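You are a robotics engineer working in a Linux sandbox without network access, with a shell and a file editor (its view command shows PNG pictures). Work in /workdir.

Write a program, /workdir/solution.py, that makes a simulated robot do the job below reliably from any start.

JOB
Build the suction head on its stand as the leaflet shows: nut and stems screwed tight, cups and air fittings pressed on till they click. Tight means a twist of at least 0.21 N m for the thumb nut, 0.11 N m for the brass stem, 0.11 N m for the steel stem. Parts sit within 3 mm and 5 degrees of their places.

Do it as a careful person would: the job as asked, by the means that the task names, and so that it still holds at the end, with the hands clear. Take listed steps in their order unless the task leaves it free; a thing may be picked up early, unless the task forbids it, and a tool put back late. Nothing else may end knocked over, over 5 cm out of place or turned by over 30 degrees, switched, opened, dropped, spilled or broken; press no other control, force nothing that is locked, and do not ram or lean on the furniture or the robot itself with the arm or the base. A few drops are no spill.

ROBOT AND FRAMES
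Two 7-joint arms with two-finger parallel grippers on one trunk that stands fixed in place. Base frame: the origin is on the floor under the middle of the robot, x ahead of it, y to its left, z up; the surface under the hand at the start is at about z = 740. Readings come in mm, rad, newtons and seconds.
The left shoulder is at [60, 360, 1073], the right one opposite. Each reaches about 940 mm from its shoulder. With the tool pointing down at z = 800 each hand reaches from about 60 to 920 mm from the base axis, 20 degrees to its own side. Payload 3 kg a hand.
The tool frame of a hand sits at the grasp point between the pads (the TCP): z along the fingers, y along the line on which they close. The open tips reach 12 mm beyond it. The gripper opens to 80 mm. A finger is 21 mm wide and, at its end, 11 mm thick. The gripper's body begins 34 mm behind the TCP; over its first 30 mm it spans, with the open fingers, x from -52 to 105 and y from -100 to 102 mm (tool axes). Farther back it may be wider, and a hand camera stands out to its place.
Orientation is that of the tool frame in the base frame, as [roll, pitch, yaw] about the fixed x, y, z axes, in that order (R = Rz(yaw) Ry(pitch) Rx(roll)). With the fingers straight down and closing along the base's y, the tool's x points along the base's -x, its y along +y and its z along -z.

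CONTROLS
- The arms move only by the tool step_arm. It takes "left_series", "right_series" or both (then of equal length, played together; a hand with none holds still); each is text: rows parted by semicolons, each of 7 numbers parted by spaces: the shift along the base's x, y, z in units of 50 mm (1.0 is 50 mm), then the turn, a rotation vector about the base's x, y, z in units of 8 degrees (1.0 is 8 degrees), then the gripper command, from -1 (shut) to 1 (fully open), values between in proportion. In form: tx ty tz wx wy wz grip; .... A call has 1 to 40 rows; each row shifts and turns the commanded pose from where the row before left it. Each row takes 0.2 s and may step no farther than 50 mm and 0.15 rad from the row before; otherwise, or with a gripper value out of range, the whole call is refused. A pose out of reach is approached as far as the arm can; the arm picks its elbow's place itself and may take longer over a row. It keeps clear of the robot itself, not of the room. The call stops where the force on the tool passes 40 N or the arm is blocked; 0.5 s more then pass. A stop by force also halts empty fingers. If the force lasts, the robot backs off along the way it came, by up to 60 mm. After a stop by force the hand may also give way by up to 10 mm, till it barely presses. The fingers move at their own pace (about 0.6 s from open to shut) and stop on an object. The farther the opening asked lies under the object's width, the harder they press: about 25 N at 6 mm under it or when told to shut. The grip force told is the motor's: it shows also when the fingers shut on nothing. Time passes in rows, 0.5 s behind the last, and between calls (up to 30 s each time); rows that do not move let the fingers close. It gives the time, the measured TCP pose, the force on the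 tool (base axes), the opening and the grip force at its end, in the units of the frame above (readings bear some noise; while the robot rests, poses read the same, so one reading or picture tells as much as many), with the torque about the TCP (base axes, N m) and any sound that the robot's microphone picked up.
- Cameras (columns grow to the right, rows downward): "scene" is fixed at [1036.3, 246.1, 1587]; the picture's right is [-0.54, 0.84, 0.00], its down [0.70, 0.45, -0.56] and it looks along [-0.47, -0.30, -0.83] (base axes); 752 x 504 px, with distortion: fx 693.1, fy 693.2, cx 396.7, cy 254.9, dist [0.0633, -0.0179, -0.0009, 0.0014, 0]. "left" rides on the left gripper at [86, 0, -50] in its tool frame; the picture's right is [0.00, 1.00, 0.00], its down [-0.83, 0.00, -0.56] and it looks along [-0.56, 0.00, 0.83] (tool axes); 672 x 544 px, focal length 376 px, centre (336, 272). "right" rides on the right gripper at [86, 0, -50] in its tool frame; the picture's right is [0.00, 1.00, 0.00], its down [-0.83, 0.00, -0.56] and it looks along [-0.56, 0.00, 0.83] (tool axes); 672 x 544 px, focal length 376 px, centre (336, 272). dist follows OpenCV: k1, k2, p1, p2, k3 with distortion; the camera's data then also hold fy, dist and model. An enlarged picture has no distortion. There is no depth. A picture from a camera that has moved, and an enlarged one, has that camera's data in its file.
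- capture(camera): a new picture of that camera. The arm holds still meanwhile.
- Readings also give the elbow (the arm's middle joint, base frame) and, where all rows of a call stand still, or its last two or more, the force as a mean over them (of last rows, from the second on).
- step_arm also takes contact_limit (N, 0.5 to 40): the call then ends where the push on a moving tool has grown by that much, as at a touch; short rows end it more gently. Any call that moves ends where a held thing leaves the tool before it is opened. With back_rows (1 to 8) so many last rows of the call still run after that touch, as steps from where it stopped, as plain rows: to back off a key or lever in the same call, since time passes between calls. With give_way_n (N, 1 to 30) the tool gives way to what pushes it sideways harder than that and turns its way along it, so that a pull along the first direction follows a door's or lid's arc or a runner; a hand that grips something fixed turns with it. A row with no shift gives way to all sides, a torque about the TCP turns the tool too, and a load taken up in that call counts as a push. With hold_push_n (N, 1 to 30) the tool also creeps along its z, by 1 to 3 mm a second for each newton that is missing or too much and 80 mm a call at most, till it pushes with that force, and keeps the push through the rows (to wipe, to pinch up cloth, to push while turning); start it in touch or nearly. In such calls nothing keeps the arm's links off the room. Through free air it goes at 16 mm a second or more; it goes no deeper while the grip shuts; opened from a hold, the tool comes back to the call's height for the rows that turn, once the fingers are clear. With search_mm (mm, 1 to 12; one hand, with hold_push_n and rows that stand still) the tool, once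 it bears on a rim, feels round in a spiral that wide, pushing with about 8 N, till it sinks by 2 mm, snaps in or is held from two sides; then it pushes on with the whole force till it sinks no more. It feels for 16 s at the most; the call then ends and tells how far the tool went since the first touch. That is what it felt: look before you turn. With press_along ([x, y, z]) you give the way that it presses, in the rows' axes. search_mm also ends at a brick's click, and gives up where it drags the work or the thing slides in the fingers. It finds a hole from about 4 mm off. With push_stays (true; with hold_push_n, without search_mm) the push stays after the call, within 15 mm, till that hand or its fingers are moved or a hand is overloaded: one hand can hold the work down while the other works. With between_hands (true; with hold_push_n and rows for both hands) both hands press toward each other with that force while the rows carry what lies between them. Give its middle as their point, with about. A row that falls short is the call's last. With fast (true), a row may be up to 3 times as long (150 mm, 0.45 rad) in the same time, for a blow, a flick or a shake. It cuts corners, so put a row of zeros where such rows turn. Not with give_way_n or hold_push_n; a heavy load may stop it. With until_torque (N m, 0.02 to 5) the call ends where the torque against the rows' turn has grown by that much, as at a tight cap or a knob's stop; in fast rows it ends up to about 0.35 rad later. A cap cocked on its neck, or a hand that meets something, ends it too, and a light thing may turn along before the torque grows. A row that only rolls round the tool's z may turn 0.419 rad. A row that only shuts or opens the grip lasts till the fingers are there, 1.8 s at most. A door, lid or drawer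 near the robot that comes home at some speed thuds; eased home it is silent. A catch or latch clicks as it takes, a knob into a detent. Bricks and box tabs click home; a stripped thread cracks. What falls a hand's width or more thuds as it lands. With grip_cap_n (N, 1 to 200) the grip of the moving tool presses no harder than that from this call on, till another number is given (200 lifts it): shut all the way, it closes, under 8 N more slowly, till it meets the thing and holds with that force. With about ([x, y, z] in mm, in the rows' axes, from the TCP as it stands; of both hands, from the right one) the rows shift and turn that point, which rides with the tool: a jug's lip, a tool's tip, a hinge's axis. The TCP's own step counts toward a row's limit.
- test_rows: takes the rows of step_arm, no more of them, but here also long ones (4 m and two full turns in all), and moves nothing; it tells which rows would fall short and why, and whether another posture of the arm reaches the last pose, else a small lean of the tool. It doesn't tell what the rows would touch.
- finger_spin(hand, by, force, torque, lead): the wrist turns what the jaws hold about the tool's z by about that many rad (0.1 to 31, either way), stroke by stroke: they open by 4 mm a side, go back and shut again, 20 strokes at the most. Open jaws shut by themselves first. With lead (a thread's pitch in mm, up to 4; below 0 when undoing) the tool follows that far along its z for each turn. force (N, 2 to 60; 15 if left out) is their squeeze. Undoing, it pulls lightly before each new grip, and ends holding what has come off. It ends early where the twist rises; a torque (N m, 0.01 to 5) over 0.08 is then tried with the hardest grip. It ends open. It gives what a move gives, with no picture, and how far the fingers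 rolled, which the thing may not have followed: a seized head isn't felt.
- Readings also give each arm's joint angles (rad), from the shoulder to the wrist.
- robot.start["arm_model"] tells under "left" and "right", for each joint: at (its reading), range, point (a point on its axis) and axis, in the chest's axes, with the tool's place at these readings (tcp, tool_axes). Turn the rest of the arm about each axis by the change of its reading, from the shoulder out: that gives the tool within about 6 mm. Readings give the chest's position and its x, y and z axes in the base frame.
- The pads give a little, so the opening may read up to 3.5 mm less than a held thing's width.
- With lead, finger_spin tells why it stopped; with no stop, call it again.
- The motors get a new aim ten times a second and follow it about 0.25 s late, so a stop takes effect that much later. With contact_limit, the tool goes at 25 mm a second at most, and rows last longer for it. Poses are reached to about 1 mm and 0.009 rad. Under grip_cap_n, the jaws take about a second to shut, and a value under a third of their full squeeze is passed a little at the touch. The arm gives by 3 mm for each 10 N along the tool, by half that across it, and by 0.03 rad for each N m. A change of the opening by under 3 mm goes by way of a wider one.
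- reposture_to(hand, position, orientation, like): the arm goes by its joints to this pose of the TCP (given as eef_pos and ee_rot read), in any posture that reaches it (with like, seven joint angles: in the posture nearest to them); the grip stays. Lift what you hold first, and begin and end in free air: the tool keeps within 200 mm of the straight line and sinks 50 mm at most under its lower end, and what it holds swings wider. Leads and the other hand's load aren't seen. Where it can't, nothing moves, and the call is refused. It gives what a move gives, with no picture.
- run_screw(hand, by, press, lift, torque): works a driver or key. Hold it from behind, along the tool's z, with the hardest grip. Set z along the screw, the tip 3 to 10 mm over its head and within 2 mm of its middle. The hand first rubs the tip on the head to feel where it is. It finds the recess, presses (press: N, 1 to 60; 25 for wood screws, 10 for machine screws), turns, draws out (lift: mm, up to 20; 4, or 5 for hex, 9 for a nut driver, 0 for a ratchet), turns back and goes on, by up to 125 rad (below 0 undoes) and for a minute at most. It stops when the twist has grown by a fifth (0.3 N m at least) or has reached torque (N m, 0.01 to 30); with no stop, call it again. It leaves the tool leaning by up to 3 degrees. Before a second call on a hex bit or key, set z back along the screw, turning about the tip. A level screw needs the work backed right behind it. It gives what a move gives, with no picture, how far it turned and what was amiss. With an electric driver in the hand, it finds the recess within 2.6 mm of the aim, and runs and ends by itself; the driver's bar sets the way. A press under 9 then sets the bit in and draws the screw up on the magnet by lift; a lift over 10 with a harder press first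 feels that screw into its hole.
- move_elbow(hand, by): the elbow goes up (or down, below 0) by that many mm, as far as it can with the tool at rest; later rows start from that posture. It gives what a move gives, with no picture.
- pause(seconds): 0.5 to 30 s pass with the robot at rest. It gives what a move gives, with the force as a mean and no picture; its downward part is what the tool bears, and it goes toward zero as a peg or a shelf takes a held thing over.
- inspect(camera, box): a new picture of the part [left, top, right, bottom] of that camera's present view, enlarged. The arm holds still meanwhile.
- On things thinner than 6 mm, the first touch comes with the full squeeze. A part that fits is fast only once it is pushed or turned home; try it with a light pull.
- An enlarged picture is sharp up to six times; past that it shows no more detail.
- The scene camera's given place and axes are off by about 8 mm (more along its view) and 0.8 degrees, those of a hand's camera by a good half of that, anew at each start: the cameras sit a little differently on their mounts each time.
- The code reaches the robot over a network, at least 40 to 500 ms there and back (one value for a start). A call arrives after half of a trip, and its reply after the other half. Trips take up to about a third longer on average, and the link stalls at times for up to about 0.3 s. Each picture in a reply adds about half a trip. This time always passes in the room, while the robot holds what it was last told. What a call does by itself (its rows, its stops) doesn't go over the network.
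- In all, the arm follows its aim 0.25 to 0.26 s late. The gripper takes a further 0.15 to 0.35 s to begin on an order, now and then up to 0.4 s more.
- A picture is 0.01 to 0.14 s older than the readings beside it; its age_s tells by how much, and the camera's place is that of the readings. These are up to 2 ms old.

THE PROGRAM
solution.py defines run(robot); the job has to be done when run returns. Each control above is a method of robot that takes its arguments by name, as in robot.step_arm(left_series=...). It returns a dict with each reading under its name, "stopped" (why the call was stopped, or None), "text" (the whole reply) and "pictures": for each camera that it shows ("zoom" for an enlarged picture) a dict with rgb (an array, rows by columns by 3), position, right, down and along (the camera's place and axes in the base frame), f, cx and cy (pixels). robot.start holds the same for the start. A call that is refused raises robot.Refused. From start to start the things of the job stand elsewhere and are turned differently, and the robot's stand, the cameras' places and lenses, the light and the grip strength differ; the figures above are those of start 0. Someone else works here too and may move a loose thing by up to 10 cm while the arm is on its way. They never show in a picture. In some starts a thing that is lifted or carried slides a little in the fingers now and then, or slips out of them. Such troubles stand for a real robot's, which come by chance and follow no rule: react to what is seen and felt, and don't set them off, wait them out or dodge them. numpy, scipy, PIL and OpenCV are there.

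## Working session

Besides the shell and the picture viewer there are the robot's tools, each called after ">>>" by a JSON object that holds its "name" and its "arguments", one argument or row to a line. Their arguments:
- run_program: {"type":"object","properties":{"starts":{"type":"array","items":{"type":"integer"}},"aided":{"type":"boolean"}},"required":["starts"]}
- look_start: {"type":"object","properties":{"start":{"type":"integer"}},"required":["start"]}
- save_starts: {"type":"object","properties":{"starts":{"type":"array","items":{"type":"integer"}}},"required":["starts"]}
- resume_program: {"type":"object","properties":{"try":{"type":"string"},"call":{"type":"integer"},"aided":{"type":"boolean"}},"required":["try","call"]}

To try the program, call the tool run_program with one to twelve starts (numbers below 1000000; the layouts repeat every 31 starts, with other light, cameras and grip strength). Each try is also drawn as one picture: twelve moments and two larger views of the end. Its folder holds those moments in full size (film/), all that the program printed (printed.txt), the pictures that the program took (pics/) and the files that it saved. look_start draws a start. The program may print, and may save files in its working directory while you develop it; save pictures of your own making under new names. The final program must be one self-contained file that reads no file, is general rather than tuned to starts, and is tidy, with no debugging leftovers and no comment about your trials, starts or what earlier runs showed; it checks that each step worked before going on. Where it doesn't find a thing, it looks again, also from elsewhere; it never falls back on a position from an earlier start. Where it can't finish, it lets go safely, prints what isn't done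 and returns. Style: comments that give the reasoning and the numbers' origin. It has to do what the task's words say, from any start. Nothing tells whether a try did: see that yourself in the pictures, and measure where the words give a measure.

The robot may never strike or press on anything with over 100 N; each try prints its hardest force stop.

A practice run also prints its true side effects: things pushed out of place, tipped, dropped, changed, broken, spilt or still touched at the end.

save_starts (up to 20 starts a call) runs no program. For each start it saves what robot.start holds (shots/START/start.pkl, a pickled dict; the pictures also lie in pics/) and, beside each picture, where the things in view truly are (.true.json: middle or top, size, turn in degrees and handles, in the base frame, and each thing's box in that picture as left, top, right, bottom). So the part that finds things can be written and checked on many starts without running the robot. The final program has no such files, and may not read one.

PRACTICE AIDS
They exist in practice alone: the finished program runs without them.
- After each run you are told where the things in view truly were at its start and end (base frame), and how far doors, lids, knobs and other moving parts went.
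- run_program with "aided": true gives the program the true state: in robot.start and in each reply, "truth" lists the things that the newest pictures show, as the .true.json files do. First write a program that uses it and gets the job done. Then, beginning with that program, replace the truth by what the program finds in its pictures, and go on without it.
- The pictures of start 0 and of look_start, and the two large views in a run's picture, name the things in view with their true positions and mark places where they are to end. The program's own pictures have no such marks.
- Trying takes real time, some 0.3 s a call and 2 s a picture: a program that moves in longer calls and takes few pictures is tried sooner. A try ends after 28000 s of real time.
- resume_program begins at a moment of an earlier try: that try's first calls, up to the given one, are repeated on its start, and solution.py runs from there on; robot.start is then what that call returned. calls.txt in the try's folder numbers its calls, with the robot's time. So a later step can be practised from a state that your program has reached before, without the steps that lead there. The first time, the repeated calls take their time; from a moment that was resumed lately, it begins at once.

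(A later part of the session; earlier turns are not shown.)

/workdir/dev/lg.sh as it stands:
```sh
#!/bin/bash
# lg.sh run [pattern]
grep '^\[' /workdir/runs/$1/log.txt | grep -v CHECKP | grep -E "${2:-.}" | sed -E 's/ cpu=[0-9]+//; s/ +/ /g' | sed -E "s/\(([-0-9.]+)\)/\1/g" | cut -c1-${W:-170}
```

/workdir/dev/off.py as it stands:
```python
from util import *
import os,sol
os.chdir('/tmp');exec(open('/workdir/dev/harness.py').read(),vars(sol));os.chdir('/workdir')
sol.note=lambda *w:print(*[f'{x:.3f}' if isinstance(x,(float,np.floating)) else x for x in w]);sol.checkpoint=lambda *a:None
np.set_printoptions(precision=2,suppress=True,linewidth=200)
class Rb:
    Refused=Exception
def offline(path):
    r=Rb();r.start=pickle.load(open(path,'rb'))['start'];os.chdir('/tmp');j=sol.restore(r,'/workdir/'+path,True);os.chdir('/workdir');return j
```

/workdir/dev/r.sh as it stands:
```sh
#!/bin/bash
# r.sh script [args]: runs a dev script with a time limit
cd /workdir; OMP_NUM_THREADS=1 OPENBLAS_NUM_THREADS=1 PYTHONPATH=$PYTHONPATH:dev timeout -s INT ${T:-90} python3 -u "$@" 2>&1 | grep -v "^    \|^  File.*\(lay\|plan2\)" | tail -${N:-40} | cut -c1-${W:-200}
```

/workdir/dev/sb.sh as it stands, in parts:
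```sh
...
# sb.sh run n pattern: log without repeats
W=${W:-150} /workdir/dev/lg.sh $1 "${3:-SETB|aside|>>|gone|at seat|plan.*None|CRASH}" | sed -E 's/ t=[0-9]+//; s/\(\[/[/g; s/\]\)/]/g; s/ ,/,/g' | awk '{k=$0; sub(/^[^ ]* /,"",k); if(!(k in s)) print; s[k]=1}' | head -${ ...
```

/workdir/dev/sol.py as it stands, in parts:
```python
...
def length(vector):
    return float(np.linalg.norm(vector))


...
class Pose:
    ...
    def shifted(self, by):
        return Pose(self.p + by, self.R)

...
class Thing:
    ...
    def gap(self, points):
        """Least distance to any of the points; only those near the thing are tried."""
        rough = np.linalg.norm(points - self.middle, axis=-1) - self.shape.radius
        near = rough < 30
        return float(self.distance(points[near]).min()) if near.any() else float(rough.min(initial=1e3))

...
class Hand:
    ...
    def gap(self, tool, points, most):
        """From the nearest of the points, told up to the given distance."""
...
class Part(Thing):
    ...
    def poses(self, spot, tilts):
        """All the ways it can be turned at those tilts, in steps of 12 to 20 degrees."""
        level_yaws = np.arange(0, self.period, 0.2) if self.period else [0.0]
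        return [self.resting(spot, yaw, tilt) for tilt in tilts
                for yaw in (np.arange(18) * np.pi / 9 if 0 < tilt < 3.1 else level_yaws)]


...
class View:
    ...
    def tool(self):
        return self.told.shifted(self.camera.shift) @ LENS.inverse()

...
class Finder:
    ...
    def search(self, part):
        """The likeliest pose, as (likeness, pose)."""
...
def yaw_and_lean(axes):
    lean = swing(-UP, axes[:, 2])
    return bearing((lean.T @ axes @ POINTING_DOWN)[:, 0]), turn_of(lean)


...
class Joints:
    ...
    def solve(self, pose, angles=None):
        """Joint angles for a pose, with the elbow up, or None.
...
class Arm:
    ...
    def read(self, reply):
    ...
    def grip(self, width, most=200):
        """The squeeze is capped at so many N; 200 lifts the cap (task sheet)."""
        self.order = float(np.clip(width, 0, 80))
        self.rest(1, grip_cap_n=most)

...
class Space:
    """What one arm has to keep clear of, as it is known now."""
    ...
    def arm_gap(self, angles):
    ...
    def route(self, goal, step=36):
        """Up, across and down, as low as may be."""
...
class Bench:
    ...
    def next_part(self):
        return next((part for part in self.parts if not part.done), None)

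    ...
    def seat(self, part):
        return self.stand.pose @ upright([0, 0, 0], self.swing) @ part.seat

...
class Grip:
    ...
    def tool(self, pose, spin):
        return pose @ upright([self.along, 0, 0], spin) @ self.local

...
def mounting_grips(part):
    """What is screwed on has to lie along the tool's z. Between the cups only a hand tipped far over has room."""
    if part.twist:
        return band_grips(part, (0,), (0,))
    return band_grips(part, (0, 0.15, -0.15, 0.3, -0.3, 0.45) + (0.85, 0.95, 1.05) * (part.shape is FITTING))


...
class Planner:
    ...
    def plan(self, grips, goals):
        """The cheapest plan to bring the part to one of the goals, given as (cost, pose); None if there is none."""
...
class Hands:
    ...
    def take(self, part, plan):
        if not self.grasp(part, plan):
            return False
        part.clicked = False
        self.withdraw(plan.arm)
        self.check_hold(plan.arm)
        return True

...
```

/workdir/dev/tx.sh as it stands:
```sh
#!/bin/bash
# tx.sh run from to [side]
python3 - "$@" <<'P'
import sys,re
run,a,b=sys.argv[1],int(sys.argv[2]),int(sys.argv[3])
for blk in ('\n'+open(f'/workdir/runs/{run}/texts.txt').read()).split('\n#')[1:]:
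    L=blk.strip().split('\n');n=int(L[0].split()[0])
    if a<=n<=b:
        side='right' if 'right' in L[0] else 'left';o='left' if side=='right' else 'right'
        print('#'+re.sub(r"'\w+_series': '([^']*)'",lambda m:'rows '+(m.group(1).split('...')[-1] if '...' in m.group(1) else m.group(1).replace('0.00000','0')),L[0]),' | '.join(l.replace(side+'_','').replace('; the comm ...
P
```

```bash
cd /workdir; cat > dev/f4.py <<'E'
from off import *
for f in sys.argv[1:]:
    run,n=f.split(':');j=offline(f'runs/{run}/state_{n}.pkl');b=j.bench;p=b.next_part()
    pl=Planner(b,p).plan(mounting_grips(p),[(0,b.seat(p))]);a=pl.arm;goal=pl.grip.tool(p.pose,pl.take.spin).shifted(pl.take.way);a.order=pl.take.opening
    S=Space(b,a);print(f,p.name,p.pose.p,'goal',goal.p,yaw_and_lean(goal.R),'q',a.joints.solve(goal),'gap',S.gap(goal),'armgap',S.arm_gap(a.joints.solve(goal)),'from',a.pose.p,a.angles)
    def allows(poses):
        ends=[(e.p,S.gap(e)) for e in (a.pose,poses[-1])];q=a.angles;ag=min(5,S.arm_gap(q)-1)
        for i,pose in enumerate(poses):
            q0=q;q=a.joints.solve(pose,q);need=min([20]+[g-1+.1*length(pose.p-pp) for pp,g in ends])
            why='ik' if q is None else f'arm {S.arm_gap(q):.0f}' if S.arm_gap(q)<ag else f'hand {S.gap(pose):.1f}<{need:.1f}' if S.gap(pose)<need else None
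            if why: R.append(f'{why} {i}/{len(poses)} {pose.p.round()} {q0.round(1)}');return False
        return True
    R=[];S.allows=allows;print(S.route(goal) is not None);[print('  ',r) for r in R[:12:1]]
E
N=60 dev/r.sh dev/f4.py 036_start50:259 036_start51:256 036_start57:274
```

```text
036_start50:259 orange cup [653.76 -31.9  739.74] goal [653.76 -31.9  814.74] (2.3561941955881576, array([-0., -0.,  0.])) q [ 0.53  0.83  0.06  1.51 -0.06  0.81 -3.31] gap 16.298110961914062 armgap 2
False
   ik 15/23 [623.  18. 914.] [ 0.4  0.5  0.1  1.8 -0.1  0.9  2. ]
   hand 9.9<20.0 18/26 [626.  12. 904.] [ 0.2  0.5  0.3  1.8 -0.2  0.9 -2.3]
   ik 15/24 [611.  20. 928.] [ 0.4  0.4  0.2  1.8 -0.1  0.9  1.9]
   ik 15/24 [623.  18. 952.] [ 0.4  0.4  0.1  1.8 -0.1  0.9  2. ]
   hand 18.0<18.6 25/27 [654. -32. 848.] [ 0.2  0.8  0.5  1.5 -0.4  1.  -3.1]
   ik 15/25 [611.  20. 964.] [ 0.4  0.4  0.2  1.8 -0.1  1.   1.9]
   ik 15/26 [623.  18. 985.] [ 0.4  0.4  0.1  1.8 -0.1  1.   2. ]
   hand 16.4<18.1 27/29 [654. -32. 843.] [ 0.2  0.8  0.4  1.5 -0.4  0.9 -3.1]
   ik 15/27 [611.  20. 994.] [ 0.4  0.3  0.2  1.8 -0.1  1.   1.9]
   ik 15/27 [ 623.   18. 1025.] [ 0.4  0.3  0.2  1.7 -0.1  1.1  2. ]
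   hand 17.9<18.6 28/30 [654. -32. 848.] [ 0.3  0.8  0.4  1.5 -0.3  0.9 -3.2]
   ik 15/28 [ 611.   20. 1032.] [ 0.4  0.3  0.2  1.8 -0.1  1.1  1.9]
036_start51:256 outer air fitting [509.2   38.   749.93] goal [511.27  45.73 823.33] (1.3089969490971312, array([-0.92,  0.25,  0.  ])) q [0.38 0.51 0.02 2.16 1.36 0.96 0.58] gap 12.101818084716797 ar
False
   hand 11.4<15.5 0/13 [579.   3. 875.] [0.5 0.6 0.1 1.6 0.1 1.1 0.5]
   hand 11.6<14.9 0/39 [583.   1. 878.] [0.5 0.6 0.1 1.6 0.1 1.1 0.5]
   hand 0.1<17.1 0/23 [574.  21. 879.] [0.5 0.6 0.1 1.6 0.1 1.1 0.5]
   hand 14.2<15.2 0/15 [585.  -0. 884.] [0.5 0.6 0.1 1.6 0.1 1.1 0.5]
   hand 14.2<15.2 0/41 [585.  -0. 884.] [0.5 0.6 0.1 1.6 0.1 1.1 0.5]
   hand 14.2<15.2 0/25 [585.  -0. 884.] [0.5 0.6 0.1 1.6 0.1 1.1 0.5]
   hand 10.8<16.6 15/18 [511.  46. 878.] [0.2 0.3 0.2 2.2 1.2 1.  0.7]
   ik 36/44 [517.  42. 933.] [-1.   1.4  1.4  2.2 -0.9  0.8 -3.6]
   hand 10.8<16.6 25/28 [511.  46. 878.] [0.2 0.3 0.2 2.2 1.2 1.  0.7]
   hand 13.1<17.7 17/20 [511.  46. 889.] [0.3 0.3 0.1 2.2 1.2 1.  0.8]
   ik 30/46 [531.  34. 987.] [-0.2  0.3  0.7  2.1  0.7  0.9 -3.5]
   hand 13.1<17.7 27/30 [511.  46. 889.] [0.3 0.3 0.1 2.2 1.2 1.  0.8]
036_start57:274 inner air fitting [342.64  91.75 739.52] goal [342.64  88.75 815.12] (-1.5707963838869654, array([0.3, 0. , 0. ])) q [ 0.74  0.2   0.06  2.58 -0.39  0.62 -0.42] gap 12.550819396972656 
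False
   hand 14.5<20.0 0/6 [444.  56. 909.] [ 0.8  0.1 -0.2  2.3  0.   0.7 -0.7]
   hand 17.9<20.0 7/46 [447.  55. 911.] [ 0.9  0.1 -0.2  2.4 -0.   0.7  0.3]
   hand 3.6<15.2 12/15 [365.  94. 844.] [ 0.9  0.1 -0.2  2.6 -0.3  0.6 -0.4]
   hand 12.6<15.0 4/6 [343.  89. 850.] [ 0.9 -0.  -0.1  2.6 -0.3  0.8 -0.5]
   hand 19.9<20.0 12/47 [433.  60. 915.] [ 0.9  0.1 -0.2  2.4 -0.1  0.7  1. ]
   hand 12.6<15.0 14/16 [343.  89. 850.] [ 0.9 -0.  -0.1  2.6 -0.3  0.8 -0.5]
   hand 12.6<14.4 6/8 [343.  89. 844.] [ 0.9  0.  -0.1  2.6 -0.3  0.8 -0.5]
   ik 18/49 [416.  65. 928.] [ 0.9  0.  -0.2  2.4 -0.1  0.8  1.9]
   hand 12.6<14.4 16/18 [343.  89. 844.] [ 0.9  0.  -0.1  2.6 -0.3  0.8 -0.5]
   hand 12.6<14.9 9/11 [343.  89. 849.] [ 0.9  0.  -0.1  2.6 -0.3  0.8 -0.5]
   ik 20/52 [416.  65. 983.] [ 0.8 -0.1 -0.1  2.4 -0.1  0.9  1.9]
   hand 12.6<14.9 19/21 [343.  89. 849.] [ 0.9  0.  -0.1  2.6 -0.3  0.8 -0.5]
```

```bash
cd /workdir; W=260 dev/lg.sh 036_start53 | awk -F'[][ ]' '$2>=176 && $2<=203'; dev/tx.sh 036_start53 181 192 | cut -c1-520
```

```text
[176 t=722] hold steel stem 0.000 [-0. 0. -0.05] 0.000 0.673 0.399 16.400
[176 t=722] hold steel stem -1.500 [-0. 0. 0.01] 0.000 0.654 0.396 16.400
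[179 t=724] head [-0.75 0.8 0. ] -0.007 -0.006 0.894
[180 t=724] hold steel stem 0.000 [ 0. -0. 0.04] -0.000 0.705 0.468 16.400
[182 t=730] lower steel stem [0.77 0.09 3.66] [-0.2 -0.1 -0.7] True
[183 t=792] spin [-0.13 1.19 1.66] 28.100 fingers rolled: 18.85 strokes: 7
[184 t=832] spin [1.07 1.29 1.16] 16.800 fingers rolled: 4.189 strokes: 7 stopped: the arm has no room for the strokes
[186 t=837] twist 0.000 -0.030 16.700 0.007 None
[189 t=844] spin [12.67 11.99 5.46] 0.000 fingers rolled: 0.0 strokes: 0 stopped: the jaws are shut, and hold nothing
[190 t=845] SETBACK the steel stem doesn't get tight
[192 t=847] elbow [-0.61 1.39 1.44 2.13 -1.51 1.36 -3.64] False None
[195 t=853] elbow [-0.64 0.82 1.47 2.22 -1.12 1.02 -1.96] False None
[198 t=858] elbow [ 0.01 0.26 0.76 2.15 -0.38 0.93 -0.72] False None
[200 t=862] at seat? steel stem [ 0.2 -3.72 -1.07] -0.000 0.773 0.603
[202 t=866] sight steel stem [-0.19 0.11 0. ] 0.000 0.872 0.507
#181 step_arm {rows x5, 'contact_limit': 6} time_s: 728.3 | eef_pos: [469.4, 0.8, 846.3] | ee_rot: [3.141, 0.005, 1.569] | contact_force: [0.0, 0.2, 0.3] | gripper_width: 16.4 | finger_force: 36.4
#182 step_arm {rows x6, 'contact_limit': 5} time_s: 730.1 | eef_pos: [469.3, 0.7, 839.8] | ee_rot: [3.141, 0.007, 1.569] | contact_force: [-0.2, -0.1, -0.7] | gripper_width: 16.4 | finger_force: 37.3 | stopped in row 6 (left hand): the force on the tool changed by as much as was asked
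#183 finger_spin {'hand': 'left', 'by': 31, 'force': 20, 'torque': 0.165, 'lead': 1.25} time_s: 791.8 | eef_pos: [468.4, 1.8, 837.8] | ee_rot: [-3.135, 0.009, -1.594] | contact_force: [0.8, 0.0, 0.6] | mean force: [0.16, 0.18, -0.11] | gripper_width: 28.1 | finger_force: 0.0 | fingers rolled: 18.85 | strokes: 7
#184 finger_spin {'hand': 'left', 'by': 31, 'force': 20, 'torque': 0.165, 'lead': 1.25} time_s: 832.1 | eef_pos: [469.6, 1.9, 837.3] | ee_rot: [-3.138, 0.0, -2.028] | contact_force: [-0.2, 0.0, 0.1] | gripper_width: 16.8 | finger_force: 17.7 | fingers rolled: 4.189 | strokes: 7 | stopped: the arm has no room for the strokes
#185 step_arm {rows 0 0 0 0 0 0 -1.00000, 'grip_cap_n': 200} time_s: 833.5 | eef_pos: [469.6, 1.9, 837.3] | ee_rot: [-3.138, 0.0, -2.028] | contact_force: [-0.5, 0.8, 0.3] | mean force: [0.0, -0.02, -0.03] | gripper_width: 16.7 | finger_force: 37.7
#186 step_arm {rows x16, 'until_torque': 0.165} time_s: 837.3 | eef_pos: [471.6, 6.1, 841.2] | ee_rot: [-3.133, -0.005, -2.021] | contact_force: [-20.3, -7.1, 0.7] | gripper_width: 16.7 | finger_force: 37.4
#187 step_arm {rows 0 0 0 0 0 0 -0.24000, 'grip_cap_n': 200} time_s: 840.4 | eef_pos: [471.0, 4.9, 840.0] | ee_rot: [-3.133, -0.003, -2.019] | contact_force: [0.3, 0.3, 0.7] | mean force: [-0.11, -0.32, -0.26] | gripper_width: 30.5 | finger_force: 0.0
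#188 step_arm {rows 0 0 0 0.03498 0.02280 -0.06451 -0.24000} time_s: 841.8 | eef_pos: [481.4, 12.5, 841.4] | ee_rot: [-3.122, 0.007, -2.012] | contact_force: [0.2, 0.6, -0.2] | gripper_width: 30.5 | finger_force: 0.0
#189 finger_spin {'hand': 'left', 'by': 31, 'force': 20, 'torque': 0.165, 'lead': 1.25} time_s: 844.0 | eef_pos: [481.2, 12.6, 841.6] | ee_rot: [-3.122, 0.009, -2.01] | contact_force: [0.3, -0.3, 0.0] | gripper_width: 0.0 | finger_force: 13.0 | fingers rolled: 0.0 | strokes: 0 | stopped: the jaws are shut, and hold nothing
#190 step_arm {rows 0 0 0 0 0 0 -0.24000, 'grip_cap_n': 200} time_s: 845.2 | eef_pos: [481.2, 12.6, 841.6] | ee_rot: [-3.122, 0.009, -2.01] | contact_force: [0.4, 1.4, -0.4] | mean force: [0.2, 0.04, 0.09] | gripper_width: 30.0 | finger_force: 0.0
#191 step_arm {rows x6, 'contact_limit': 15} time_s: 846.1 | eef_pos: [481.2, 12.5, 841.6] | ee_rot: [-3.122, 0.009, -2.01] | contact_force: [0.0, 0.9, 0.8] | gripper_width: 30.0 | finger_force: 0.0 | left hand out of reach, approached as far as the arm can: row 1 (row 1: joint 7 at its end (1 is at the shoulder); short by 11.0 mm and 0.017 rad)
#192 move_elbow {'hand': 'left', 'by': 100} time_s: 847.4 | eef_pos: [481.2, 12.5, 841.6] | ee_rot: [-3.122, 0.009, -2.01] | contact_force: [-0.3, -0.2, 0.2] | gripper_width: 30.0 | finger_force: 0.1 | left hand out of reach, approached as far as the arm can: row 1
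```

```bash
cd /workdir; cat > dev/f5.py <<'E'
import re,sys,glob
for run in sys.argv[1:]:
    B=('\n'+open(run+'/texts.txt').read()).split('\n#')[1:];prev=None
    for blk in B:
        L=blk.split('\n');side='right' if 'right' in L[0] else 'left'
        m=re.search(side+r'_joint angles: (.*)',blk)
        if 'finger_spin' in L[0]:
            f=lambda s:' '.join(f'{x:5.1f}' for x in eval(s))
            print(run[-2:],L[0].split()[0],side[0],f(prev),'->',f(m.group(1)),' '.join(re.findall(r'(?:rolled|strokes|stopped): (.{1,22})',blk)))
        if m: prev=m.group(1)
E
python3 dev/f5.py runs/036_start{53,47,48,50,55,57}
```

```text
53 132 l   0.5   0.7   0.0   1.7  -0.0   0.8  -0.7 ->  -0.1   0.9   0.7   1.7  -0.7   0.9  -3.3 18.675 7
53 133 l  -0.1   0.9   0.7   1.7  -0.7   0.9  -3.3 ->  -0.1   0.9   0.8   1.7  -0.7   0.9  -3.3 15.708 6
53 134 l  -0.1   0.9   0.8   1.7  -0.7   0.9  -3.3 ->  -0.1   0.9   0.8   1.7  -0.7   0.9  -3.3 15.708 6
53 135 l  -0.1   0.9   0.8   1.7  -0.7   0.9  -3.3 ->   0.0   0.8   0.6   1.7  -0.6   0.8  -2.5 12.706 6
53 136 l   0.0   0.8   0.6   1.7  -0.6   0.8  -2.5 ->   0.1   0.8   0.5   1.7  -0.5   0.8  -1.9 11.99 6 the twist at the wrist
53 159 l   0.3   0.5   0.3   2.0  -0.3   0.6  -0.5 ->  -0.2   0.7   0.9   2.0  -0.8   0.8  -3.3 18.85 7
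53 160 l  -0.2   0.7   0.9   2.0  -0.8   0.8  -3.3 ->  -0.1   0.7   0.7   2.0  -0.7   0.7  -2.6 5.637 4 the twist at the wrist
53 183 l   0.4   0.4   0.3   2.2  -0.2   0.5  -0.7 ->  -0.2   0.6   0.9   2.2  -0.8   0.7  -3.5 18.85 7
53 184 l  -0.2   0.6   0.9   2.2  -0.8   0.7  -3.5 ->  -0.5   1.2   1.3   2.1  -1.4   1.2  -3.7 4.189 7 the arm has no room fo
53 189 l  -0.6   1.6   1.5   2.1  -1.7   1.6  -3.6 ->  -0.6   1.6   1.5   2.1  -1.6   1.6  -3.6 0.0 0 the jaws are shut, and
53 207 l   0.1   0.5   0.6   2.2  -0.5   0.6  -0.5 ->  -0.2   0.6   0.9   2.2  -0.8   0.7  -2.2 2.356 4 the twist at the wrist
47 146 l   0.8   0.5  -0.5   2.2   0.4   0.6  -0.9 ->  -0.5   0.6   0.8   2.1  -0.7   0.7  -3.6 19.024 7
47 147 l  -0.5   0.6   0.8   2.1  -0.7   0.7  -3.6 ->  -0.5   0.6   0.9   2.1  -0.7   0.7  -3.6 15.708 6
47 148 l  -0.5   0.6   0.9   2.1  -0.7   0.7  -3.6 ->  -0.3   0.5   0.6   2.1  -0.5   0.6  -2.4 4.573 6 the twist at the wrist
47 184 l   0.3   0.4   0.2   2.3  -0.2   0.5  -0.7 ->  -0.4   0.6   0.9   2.2  -0.8   0.7  -3.4 18.85 7
47 185 l  -0.4   0.6   0.9   2.2  -0.8   0.7  -3.4 ->  -0.3   0.5   0.7   2.3  -0.6   0.6  -2.4 5.445 4 the twist at the wrist
47 209 l   0.2   0.4   0.5   2.3  -0.3   0.5  -0.4 ->  -0.3   0.5   0.9   2.3  -0.7   0.6  -2.6 14.539 8
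47 210 l  -0.3   0.5   0.9   2.3  -0.7   0.6  -2.6 ->  -0.1   0.4   0.7   2.3  -0.6   0.6  -2.0 9.564 6 the twist at the wrist
48 217 r   0.6   0.7  -0.1   1.7   0.1   0.8  -0.8 ->   0.8   0.7  -0.3   1.7   0.3   0.8   2.1 18.675 7
48 218 r   0.8   0.7  -0.3   1.7   0.3   0.8   2.1 ->   0.8   0.7  -0.3   1.7   0.3   0.8   2.1 15.708 6
48 219 r   0.8   0.7  -0.3   1.7   0.3   0.8   2.1 ->   0.2   0.7   0.4   1.7  -0.4   0.8  -1.1 3.648 5 the twist at the wrist
48 241 r   0.3   0.5   0.3   2.0  -0.3   0.7  -0.5 ->   1.0   0.5  -0.4   2.0   0.3   0.6   2.1 18.675 7
48 242 r   1.0   0.5  -0.4   2.0   0.3   0.6   2.1 ->   0.4   0.5   0.2   2.0  -0.2   0.6  -0.5 6.353 5 the twist at the wrist
48 264 r   0.4   0.4   0.3   2.2  -0.2   0.5  -0.7 ->   1.4   0.5  -0.7   2.2   0.5   0.6   2.1 19.024 7
48 265 r   1.4   0.5  -0.7   2.2   0.5   0.6   2.1 ->   1.0   0.4  -0.3   2.3   0.2   0.5   1.0 8.587 6 the twist at the wrist
50 182 l   0.2   0.6   0.2   1.8  -0.2   0.7  -0.8 ->  -0.3   0.8   0.8   1.8  -0.7   0.9  -3.5 18.675 7
50 183 l  -0.3   0.8   0.8   1.8  -0.7   0.9  -3.5 ->  -0.3   0.8   0.8   1.7  -0.7   0.9  -3.4 15.708 6
50 184 l  -0.3   0.8   0.8   1.7  -0.7   0.9  -3.4 ->   0.3   0.6   0.1   1.8  -0.1   0.7   0.0 8.447 7 the twist at the wrist
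50 207 l   0.3   0.6   0.3   1.9  -0.2   0.7  -0.6 ->  -0.2   0.8   0.8   1.9  -0.8   0.9  -3.5 18.85 7
50 208 l  -0.2   0.8   0.8   1.9  -0.8   0.9  -3.5 ->  -0.1   0.7   0.7   1.9  -0.6   0.8  -2.7 5.69 4 the twist at the wrist
50 231 l   0.4   0.5   0.2   2.0  -0.2   0.7  -0.8 ->  -0.1   0.8   0.9   1.9  -0.8   0.8  -3.4 18.675 7
50 232 l  -0.1   0.8   0.9   1.9  -0.8   0.8  -3.4 ->   0.4   0.6   0.3   2.0  -0.3   0.7  -0.5 7.069 7 the twist at the wrist
55 161 r   0.4   0.8   0.3   1.5  -0.3   0.9  -0.5 ->   0.8   0.8  -0.2   1.5   0.2   0.9   2.0 18.5 7
55 162 r   0.8   0.8  -0.2   1.5   0.2   0.9   2.0 ->   0.8   0.8  -0.2   1.5   0.2   0.9   2.0 15.708 6
55 163 r   0.8   0.8  -0.2   1.5   0.2   0.9   2.0 ->   0.4   0.8   0.2   1.5  -0.2   0.9  -0.2 6.929 5 the twist at the wrist
55 186 r   0.4   0.6   0.4   1.9  -0.3   0.7  -0.7 ->   1.0   0.6  -0.4   1.9   0.3   0.7   2.1 18.85 7
55 191 r   1.7   1.3  -1.3   1.8   1.3   1.3   1.6 ->   1.4   0.8  -0.8   1.8   0.7   0.8   0.7 5.69 4 the twist at the wrist
55 214 r   0.9   0.4  -0.1   2.1   0.1   0.6  -0.9 ->   0.8   0.4   0.0   2.1  -0.0   0.6  -0.8 3.142 2 the grip shut on nothi
55 290 r   0.7   0.4   0.0   2.1  -0.0   0.6  -0.8 ->   1.3   0.5  -0.5   2.1   0.4   0.6   2.1 18.85 7
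55 291 r   1.3   0.5  -0.5   2.1   0.4   0.6   2.1 ->   1.0   0.5  -0.2   2.1   0.2   0.6   1.2 5.445 5 the twist at the wrist
57 148 l   0.3   0.6   0.2   1.8  -0.2   0.7  -0.7 ->  -0.2   0.8   0.8   1.8  -0.7   0.9  -3.4 18.675 7
57 149 l  -0.2   0.8   0.8   1.8  -0.7   0.9  -3.4 ->  -0.2   0.8   0.8   1.8  -0.7   0.9  -3.4 15.708 6
57 150 l  -0.2   0.8   0.8   1.8  -0.7   0.9  -3.4 ->   0.0   0.7   0.5   1.8  -0.5   0.8  -1.8 13.91 7 the twist at the wrist
57 172 l   0.3   0.5   0.3   2.1  -0.2   0.6  -0.6 ->  -0.3   0.7   0.9   2.1  -0.8   0.8  -3.4 18.85 7
57 173 l  -0.3   0.7   0.9   2.1  -0.8   0.8  -3.4 ->   0.2   0.5   0.4   2.1  -0.3   0.6  -0.7 6.353 5 the twist at the wrist
57 196 l   0.2   0.3   0.4   2.3  -0.3   0.5  -0.7 ->  -0.4   0.6   1.0   2.3  -0.8   0.7  -3.4 18.972 8
57 197 l  -0.4   0.6   1.0   2.3  -0.8   0.7  -3.4 ->   0.1   0.4   0.5   2.3  -0.4   0.5  -1.0 5.812 7 the twist at the wrist
```

```bash
cd /workdir; for s in 47 52; do echo == $s; dev/lg.sh 036_start$s "SETB|outer|shove" | sed -E 's/ t=[0-9]+//'| cut -c1-150 | head -22; done
```

```text
== 47
[28] search outer air fitting 0.561 [509.99 51.68 749.39] 0.000
[65] aside outer air fitting 8 ('left', 0.43, ([ 0., 0., -1.]), ([ 0., 0., 26.]), ([424. , -44. , 739.51]), 0.0, 0.0, (27.6, ([ 0., 0., 50.])))
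[67] sight outer air fitting [-6. -6. 0.] 0.000 0.000 0.000
[67] SETBACK the outer air fitting isn't where it should be
[73] search outer air fitting 0.492 [509.94 51.56 749.54] 0.000
[73] aside outer air fitting 8 ('left', 0.43, ([ 0., 0., -1.]), ([ 0., 0., 26.]), ([424. , -44. , 739.51]), 0.0, 0.0, (27.6, ([ 0., 0., 50.])))
[75] sight outer air fitting [-6. -6. 0.] 0.000 0.000 0.000
[75] SETBACK the outer air fitting isn't where it should be
[81] search outer air fitting 0.400 [509.84 51.63 749.49] 0.000
[81] aside outer air fitting 8 ('left', 0.43, ([ 0., 0., -1.]), ([ 0., 0., 26.]), ([424. , -44. , 739.51]), 0.0, 0.0, (27.6, ([ 0., 0., 50.])))
[83] sight outer air fitting [-6. -6. 0.] 0.000 0.000 0.000
[83] SETBACK the outer air fitting isn't where it should be
[89] search outer air fitting 0.304 [510.19 51.55 749.55] 0.000
[281] search outer air fitting 0.345 [916.14 444.04 767.36] 2.540
[287] examined outer air fitting [-6.11 -1.44 1.16] 2.540 2.559 0.186 0.127
[293] search outer air fitting 0.189 [929.23 397.01 742.39] 0.528
[308] search outer air fitting 0.308 [915.23 443.12 768.21] 2.553
[314] search outer air fitting 0.218 [448.46 30.85 739.06] 0.000
[320] search outer air fitting 0.275 [464.69 56.4 747.42] 0.000
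[326] search outer air fitting 0.201 [ 480.59 -260.41 746.98] 1.561
[332] search outer air fitting 0.254 [503.31 40.73 747.4 ] 0.000
[338] search outer air fitting 0.277 [510.74 137.92 747.32] 0.000
== 52
[28] search outer air fitting 0.374 [614.24 39.7 738.7 ] 0.000
[32] SETBACK the hand met something beside the spacer
[66] SETBACK the spacer has slipped
[75] SETBACK the spacer isn't where it should be
[91] SETBACK the spacer has slipped
[107] SETBACK the spacer has slipped
[133] SETBACK the steel stem isn't where it should be
[165] aside outer air fitting 8 ('left', 0.9, ([ 0., 0., -1.]), ([ 0., 0., 26.]), ([ 488. , -140. , 739.49]), 0.0, 0.0, (27.6, ([ 0., 0., 50.])))
[167] sight outer air fitting [3.09 6.83 0. ] 0.000 0.400 0.365
[167] SETBACK the outer air fitting isn't where it should be
[173] search outer air fitting 0.372 [618.24 45.08 741.43] 0.000
[173] aside outer air fitting 8 ('left', 0.74, ([ 0., 0., -1.]), ([ 0., 0., 26.]), ([ 488. , -140. , 739.49]), 0.0, 0.0, (27.6, ([ 0., 0., 50.])))
[175] sight outer air fitting [-6.23 -6.91 0. ] 0.000 0.390 0.544
[175] SETBACK the outer air fitting isn't where it should be
[181] search outer air fitting 0.438 [598.8 33.43 749.23] 0.617
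[187] examined outer air fitting [2.81 4.1 0.1 ] 0.617 0.470 0.368 0.434
[187] aside outer air fitting 8 ('left', 2.41, ([ 0.3 , 0. , -0.96]), ([ 0. , 0. , 26.5]), ([ 488. , -140. , 739.49]), 0.0, 0.0, (27.6, ([ 0., 0., 50.
[189] sight outer air fitting [1.97 0.28 0. ] 0.001 0.400 0.412
[189] SETBACK the outer air fitting isn't where it should be
[195] search outer air fitting 0.290 [618.27 45.14 742.03] 0.000
[274] SETBACK the brass stem has slid in the fingers
[388] search outer air fitting 0.346 [623.12 44.39 775.66] 2.542
```

```bash
cd /workdir; cat dev/pics.py; python3 dev/pics.py 036_start52 167 169 171 173 175; cp v/a.png v/b.png; python3 dev/pics.py 036_start47 67 69 71 73
```

```text
import sys,cv2,glob,numpy as np,re
def picture_of(run,call):
    t=[l for l in open(f'/workdir/runs/{run}/texts.txt') if re.match(r'#\d+ (inspect|capture)',l)]
    k=[int(l.split()[0][1:]) for l in t].index(call)
    fs=sorted(glob.glob(f'/workdir/runs/{run}/pics/*.png'),key=lambda f:int(f.split('/')[-1].split('_')[0]))
    fs=[f for f in fs if int(f.split('/')[-1].split('_')[0])>0]
    return fs[k+len(fs)-len(t)]
if __name__=='__main__':
    ims=[];run=None
    for a in sys.argv[1:]:
        if 'start' in a: run=a;continue
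        im=cv2.resize(cv2.imread(picture_of(run,int(a))),(440,356),interpolation=cv2.INTER_AREA);im=(255*(im/255)**.7).astype('u1');cv2.putText(im,a,(4,16),0,.6,(0,255,255),2);ims.append(im)
    n=min(3,len(ims));ims+=[ims[0]*0]*(-len(ims)%n)
    cv2.imwrite('/workdir/v/a.png',np.vstack([np.hstack(ims[i:i+n]) for i in range(0,len(ims),n)]))
```

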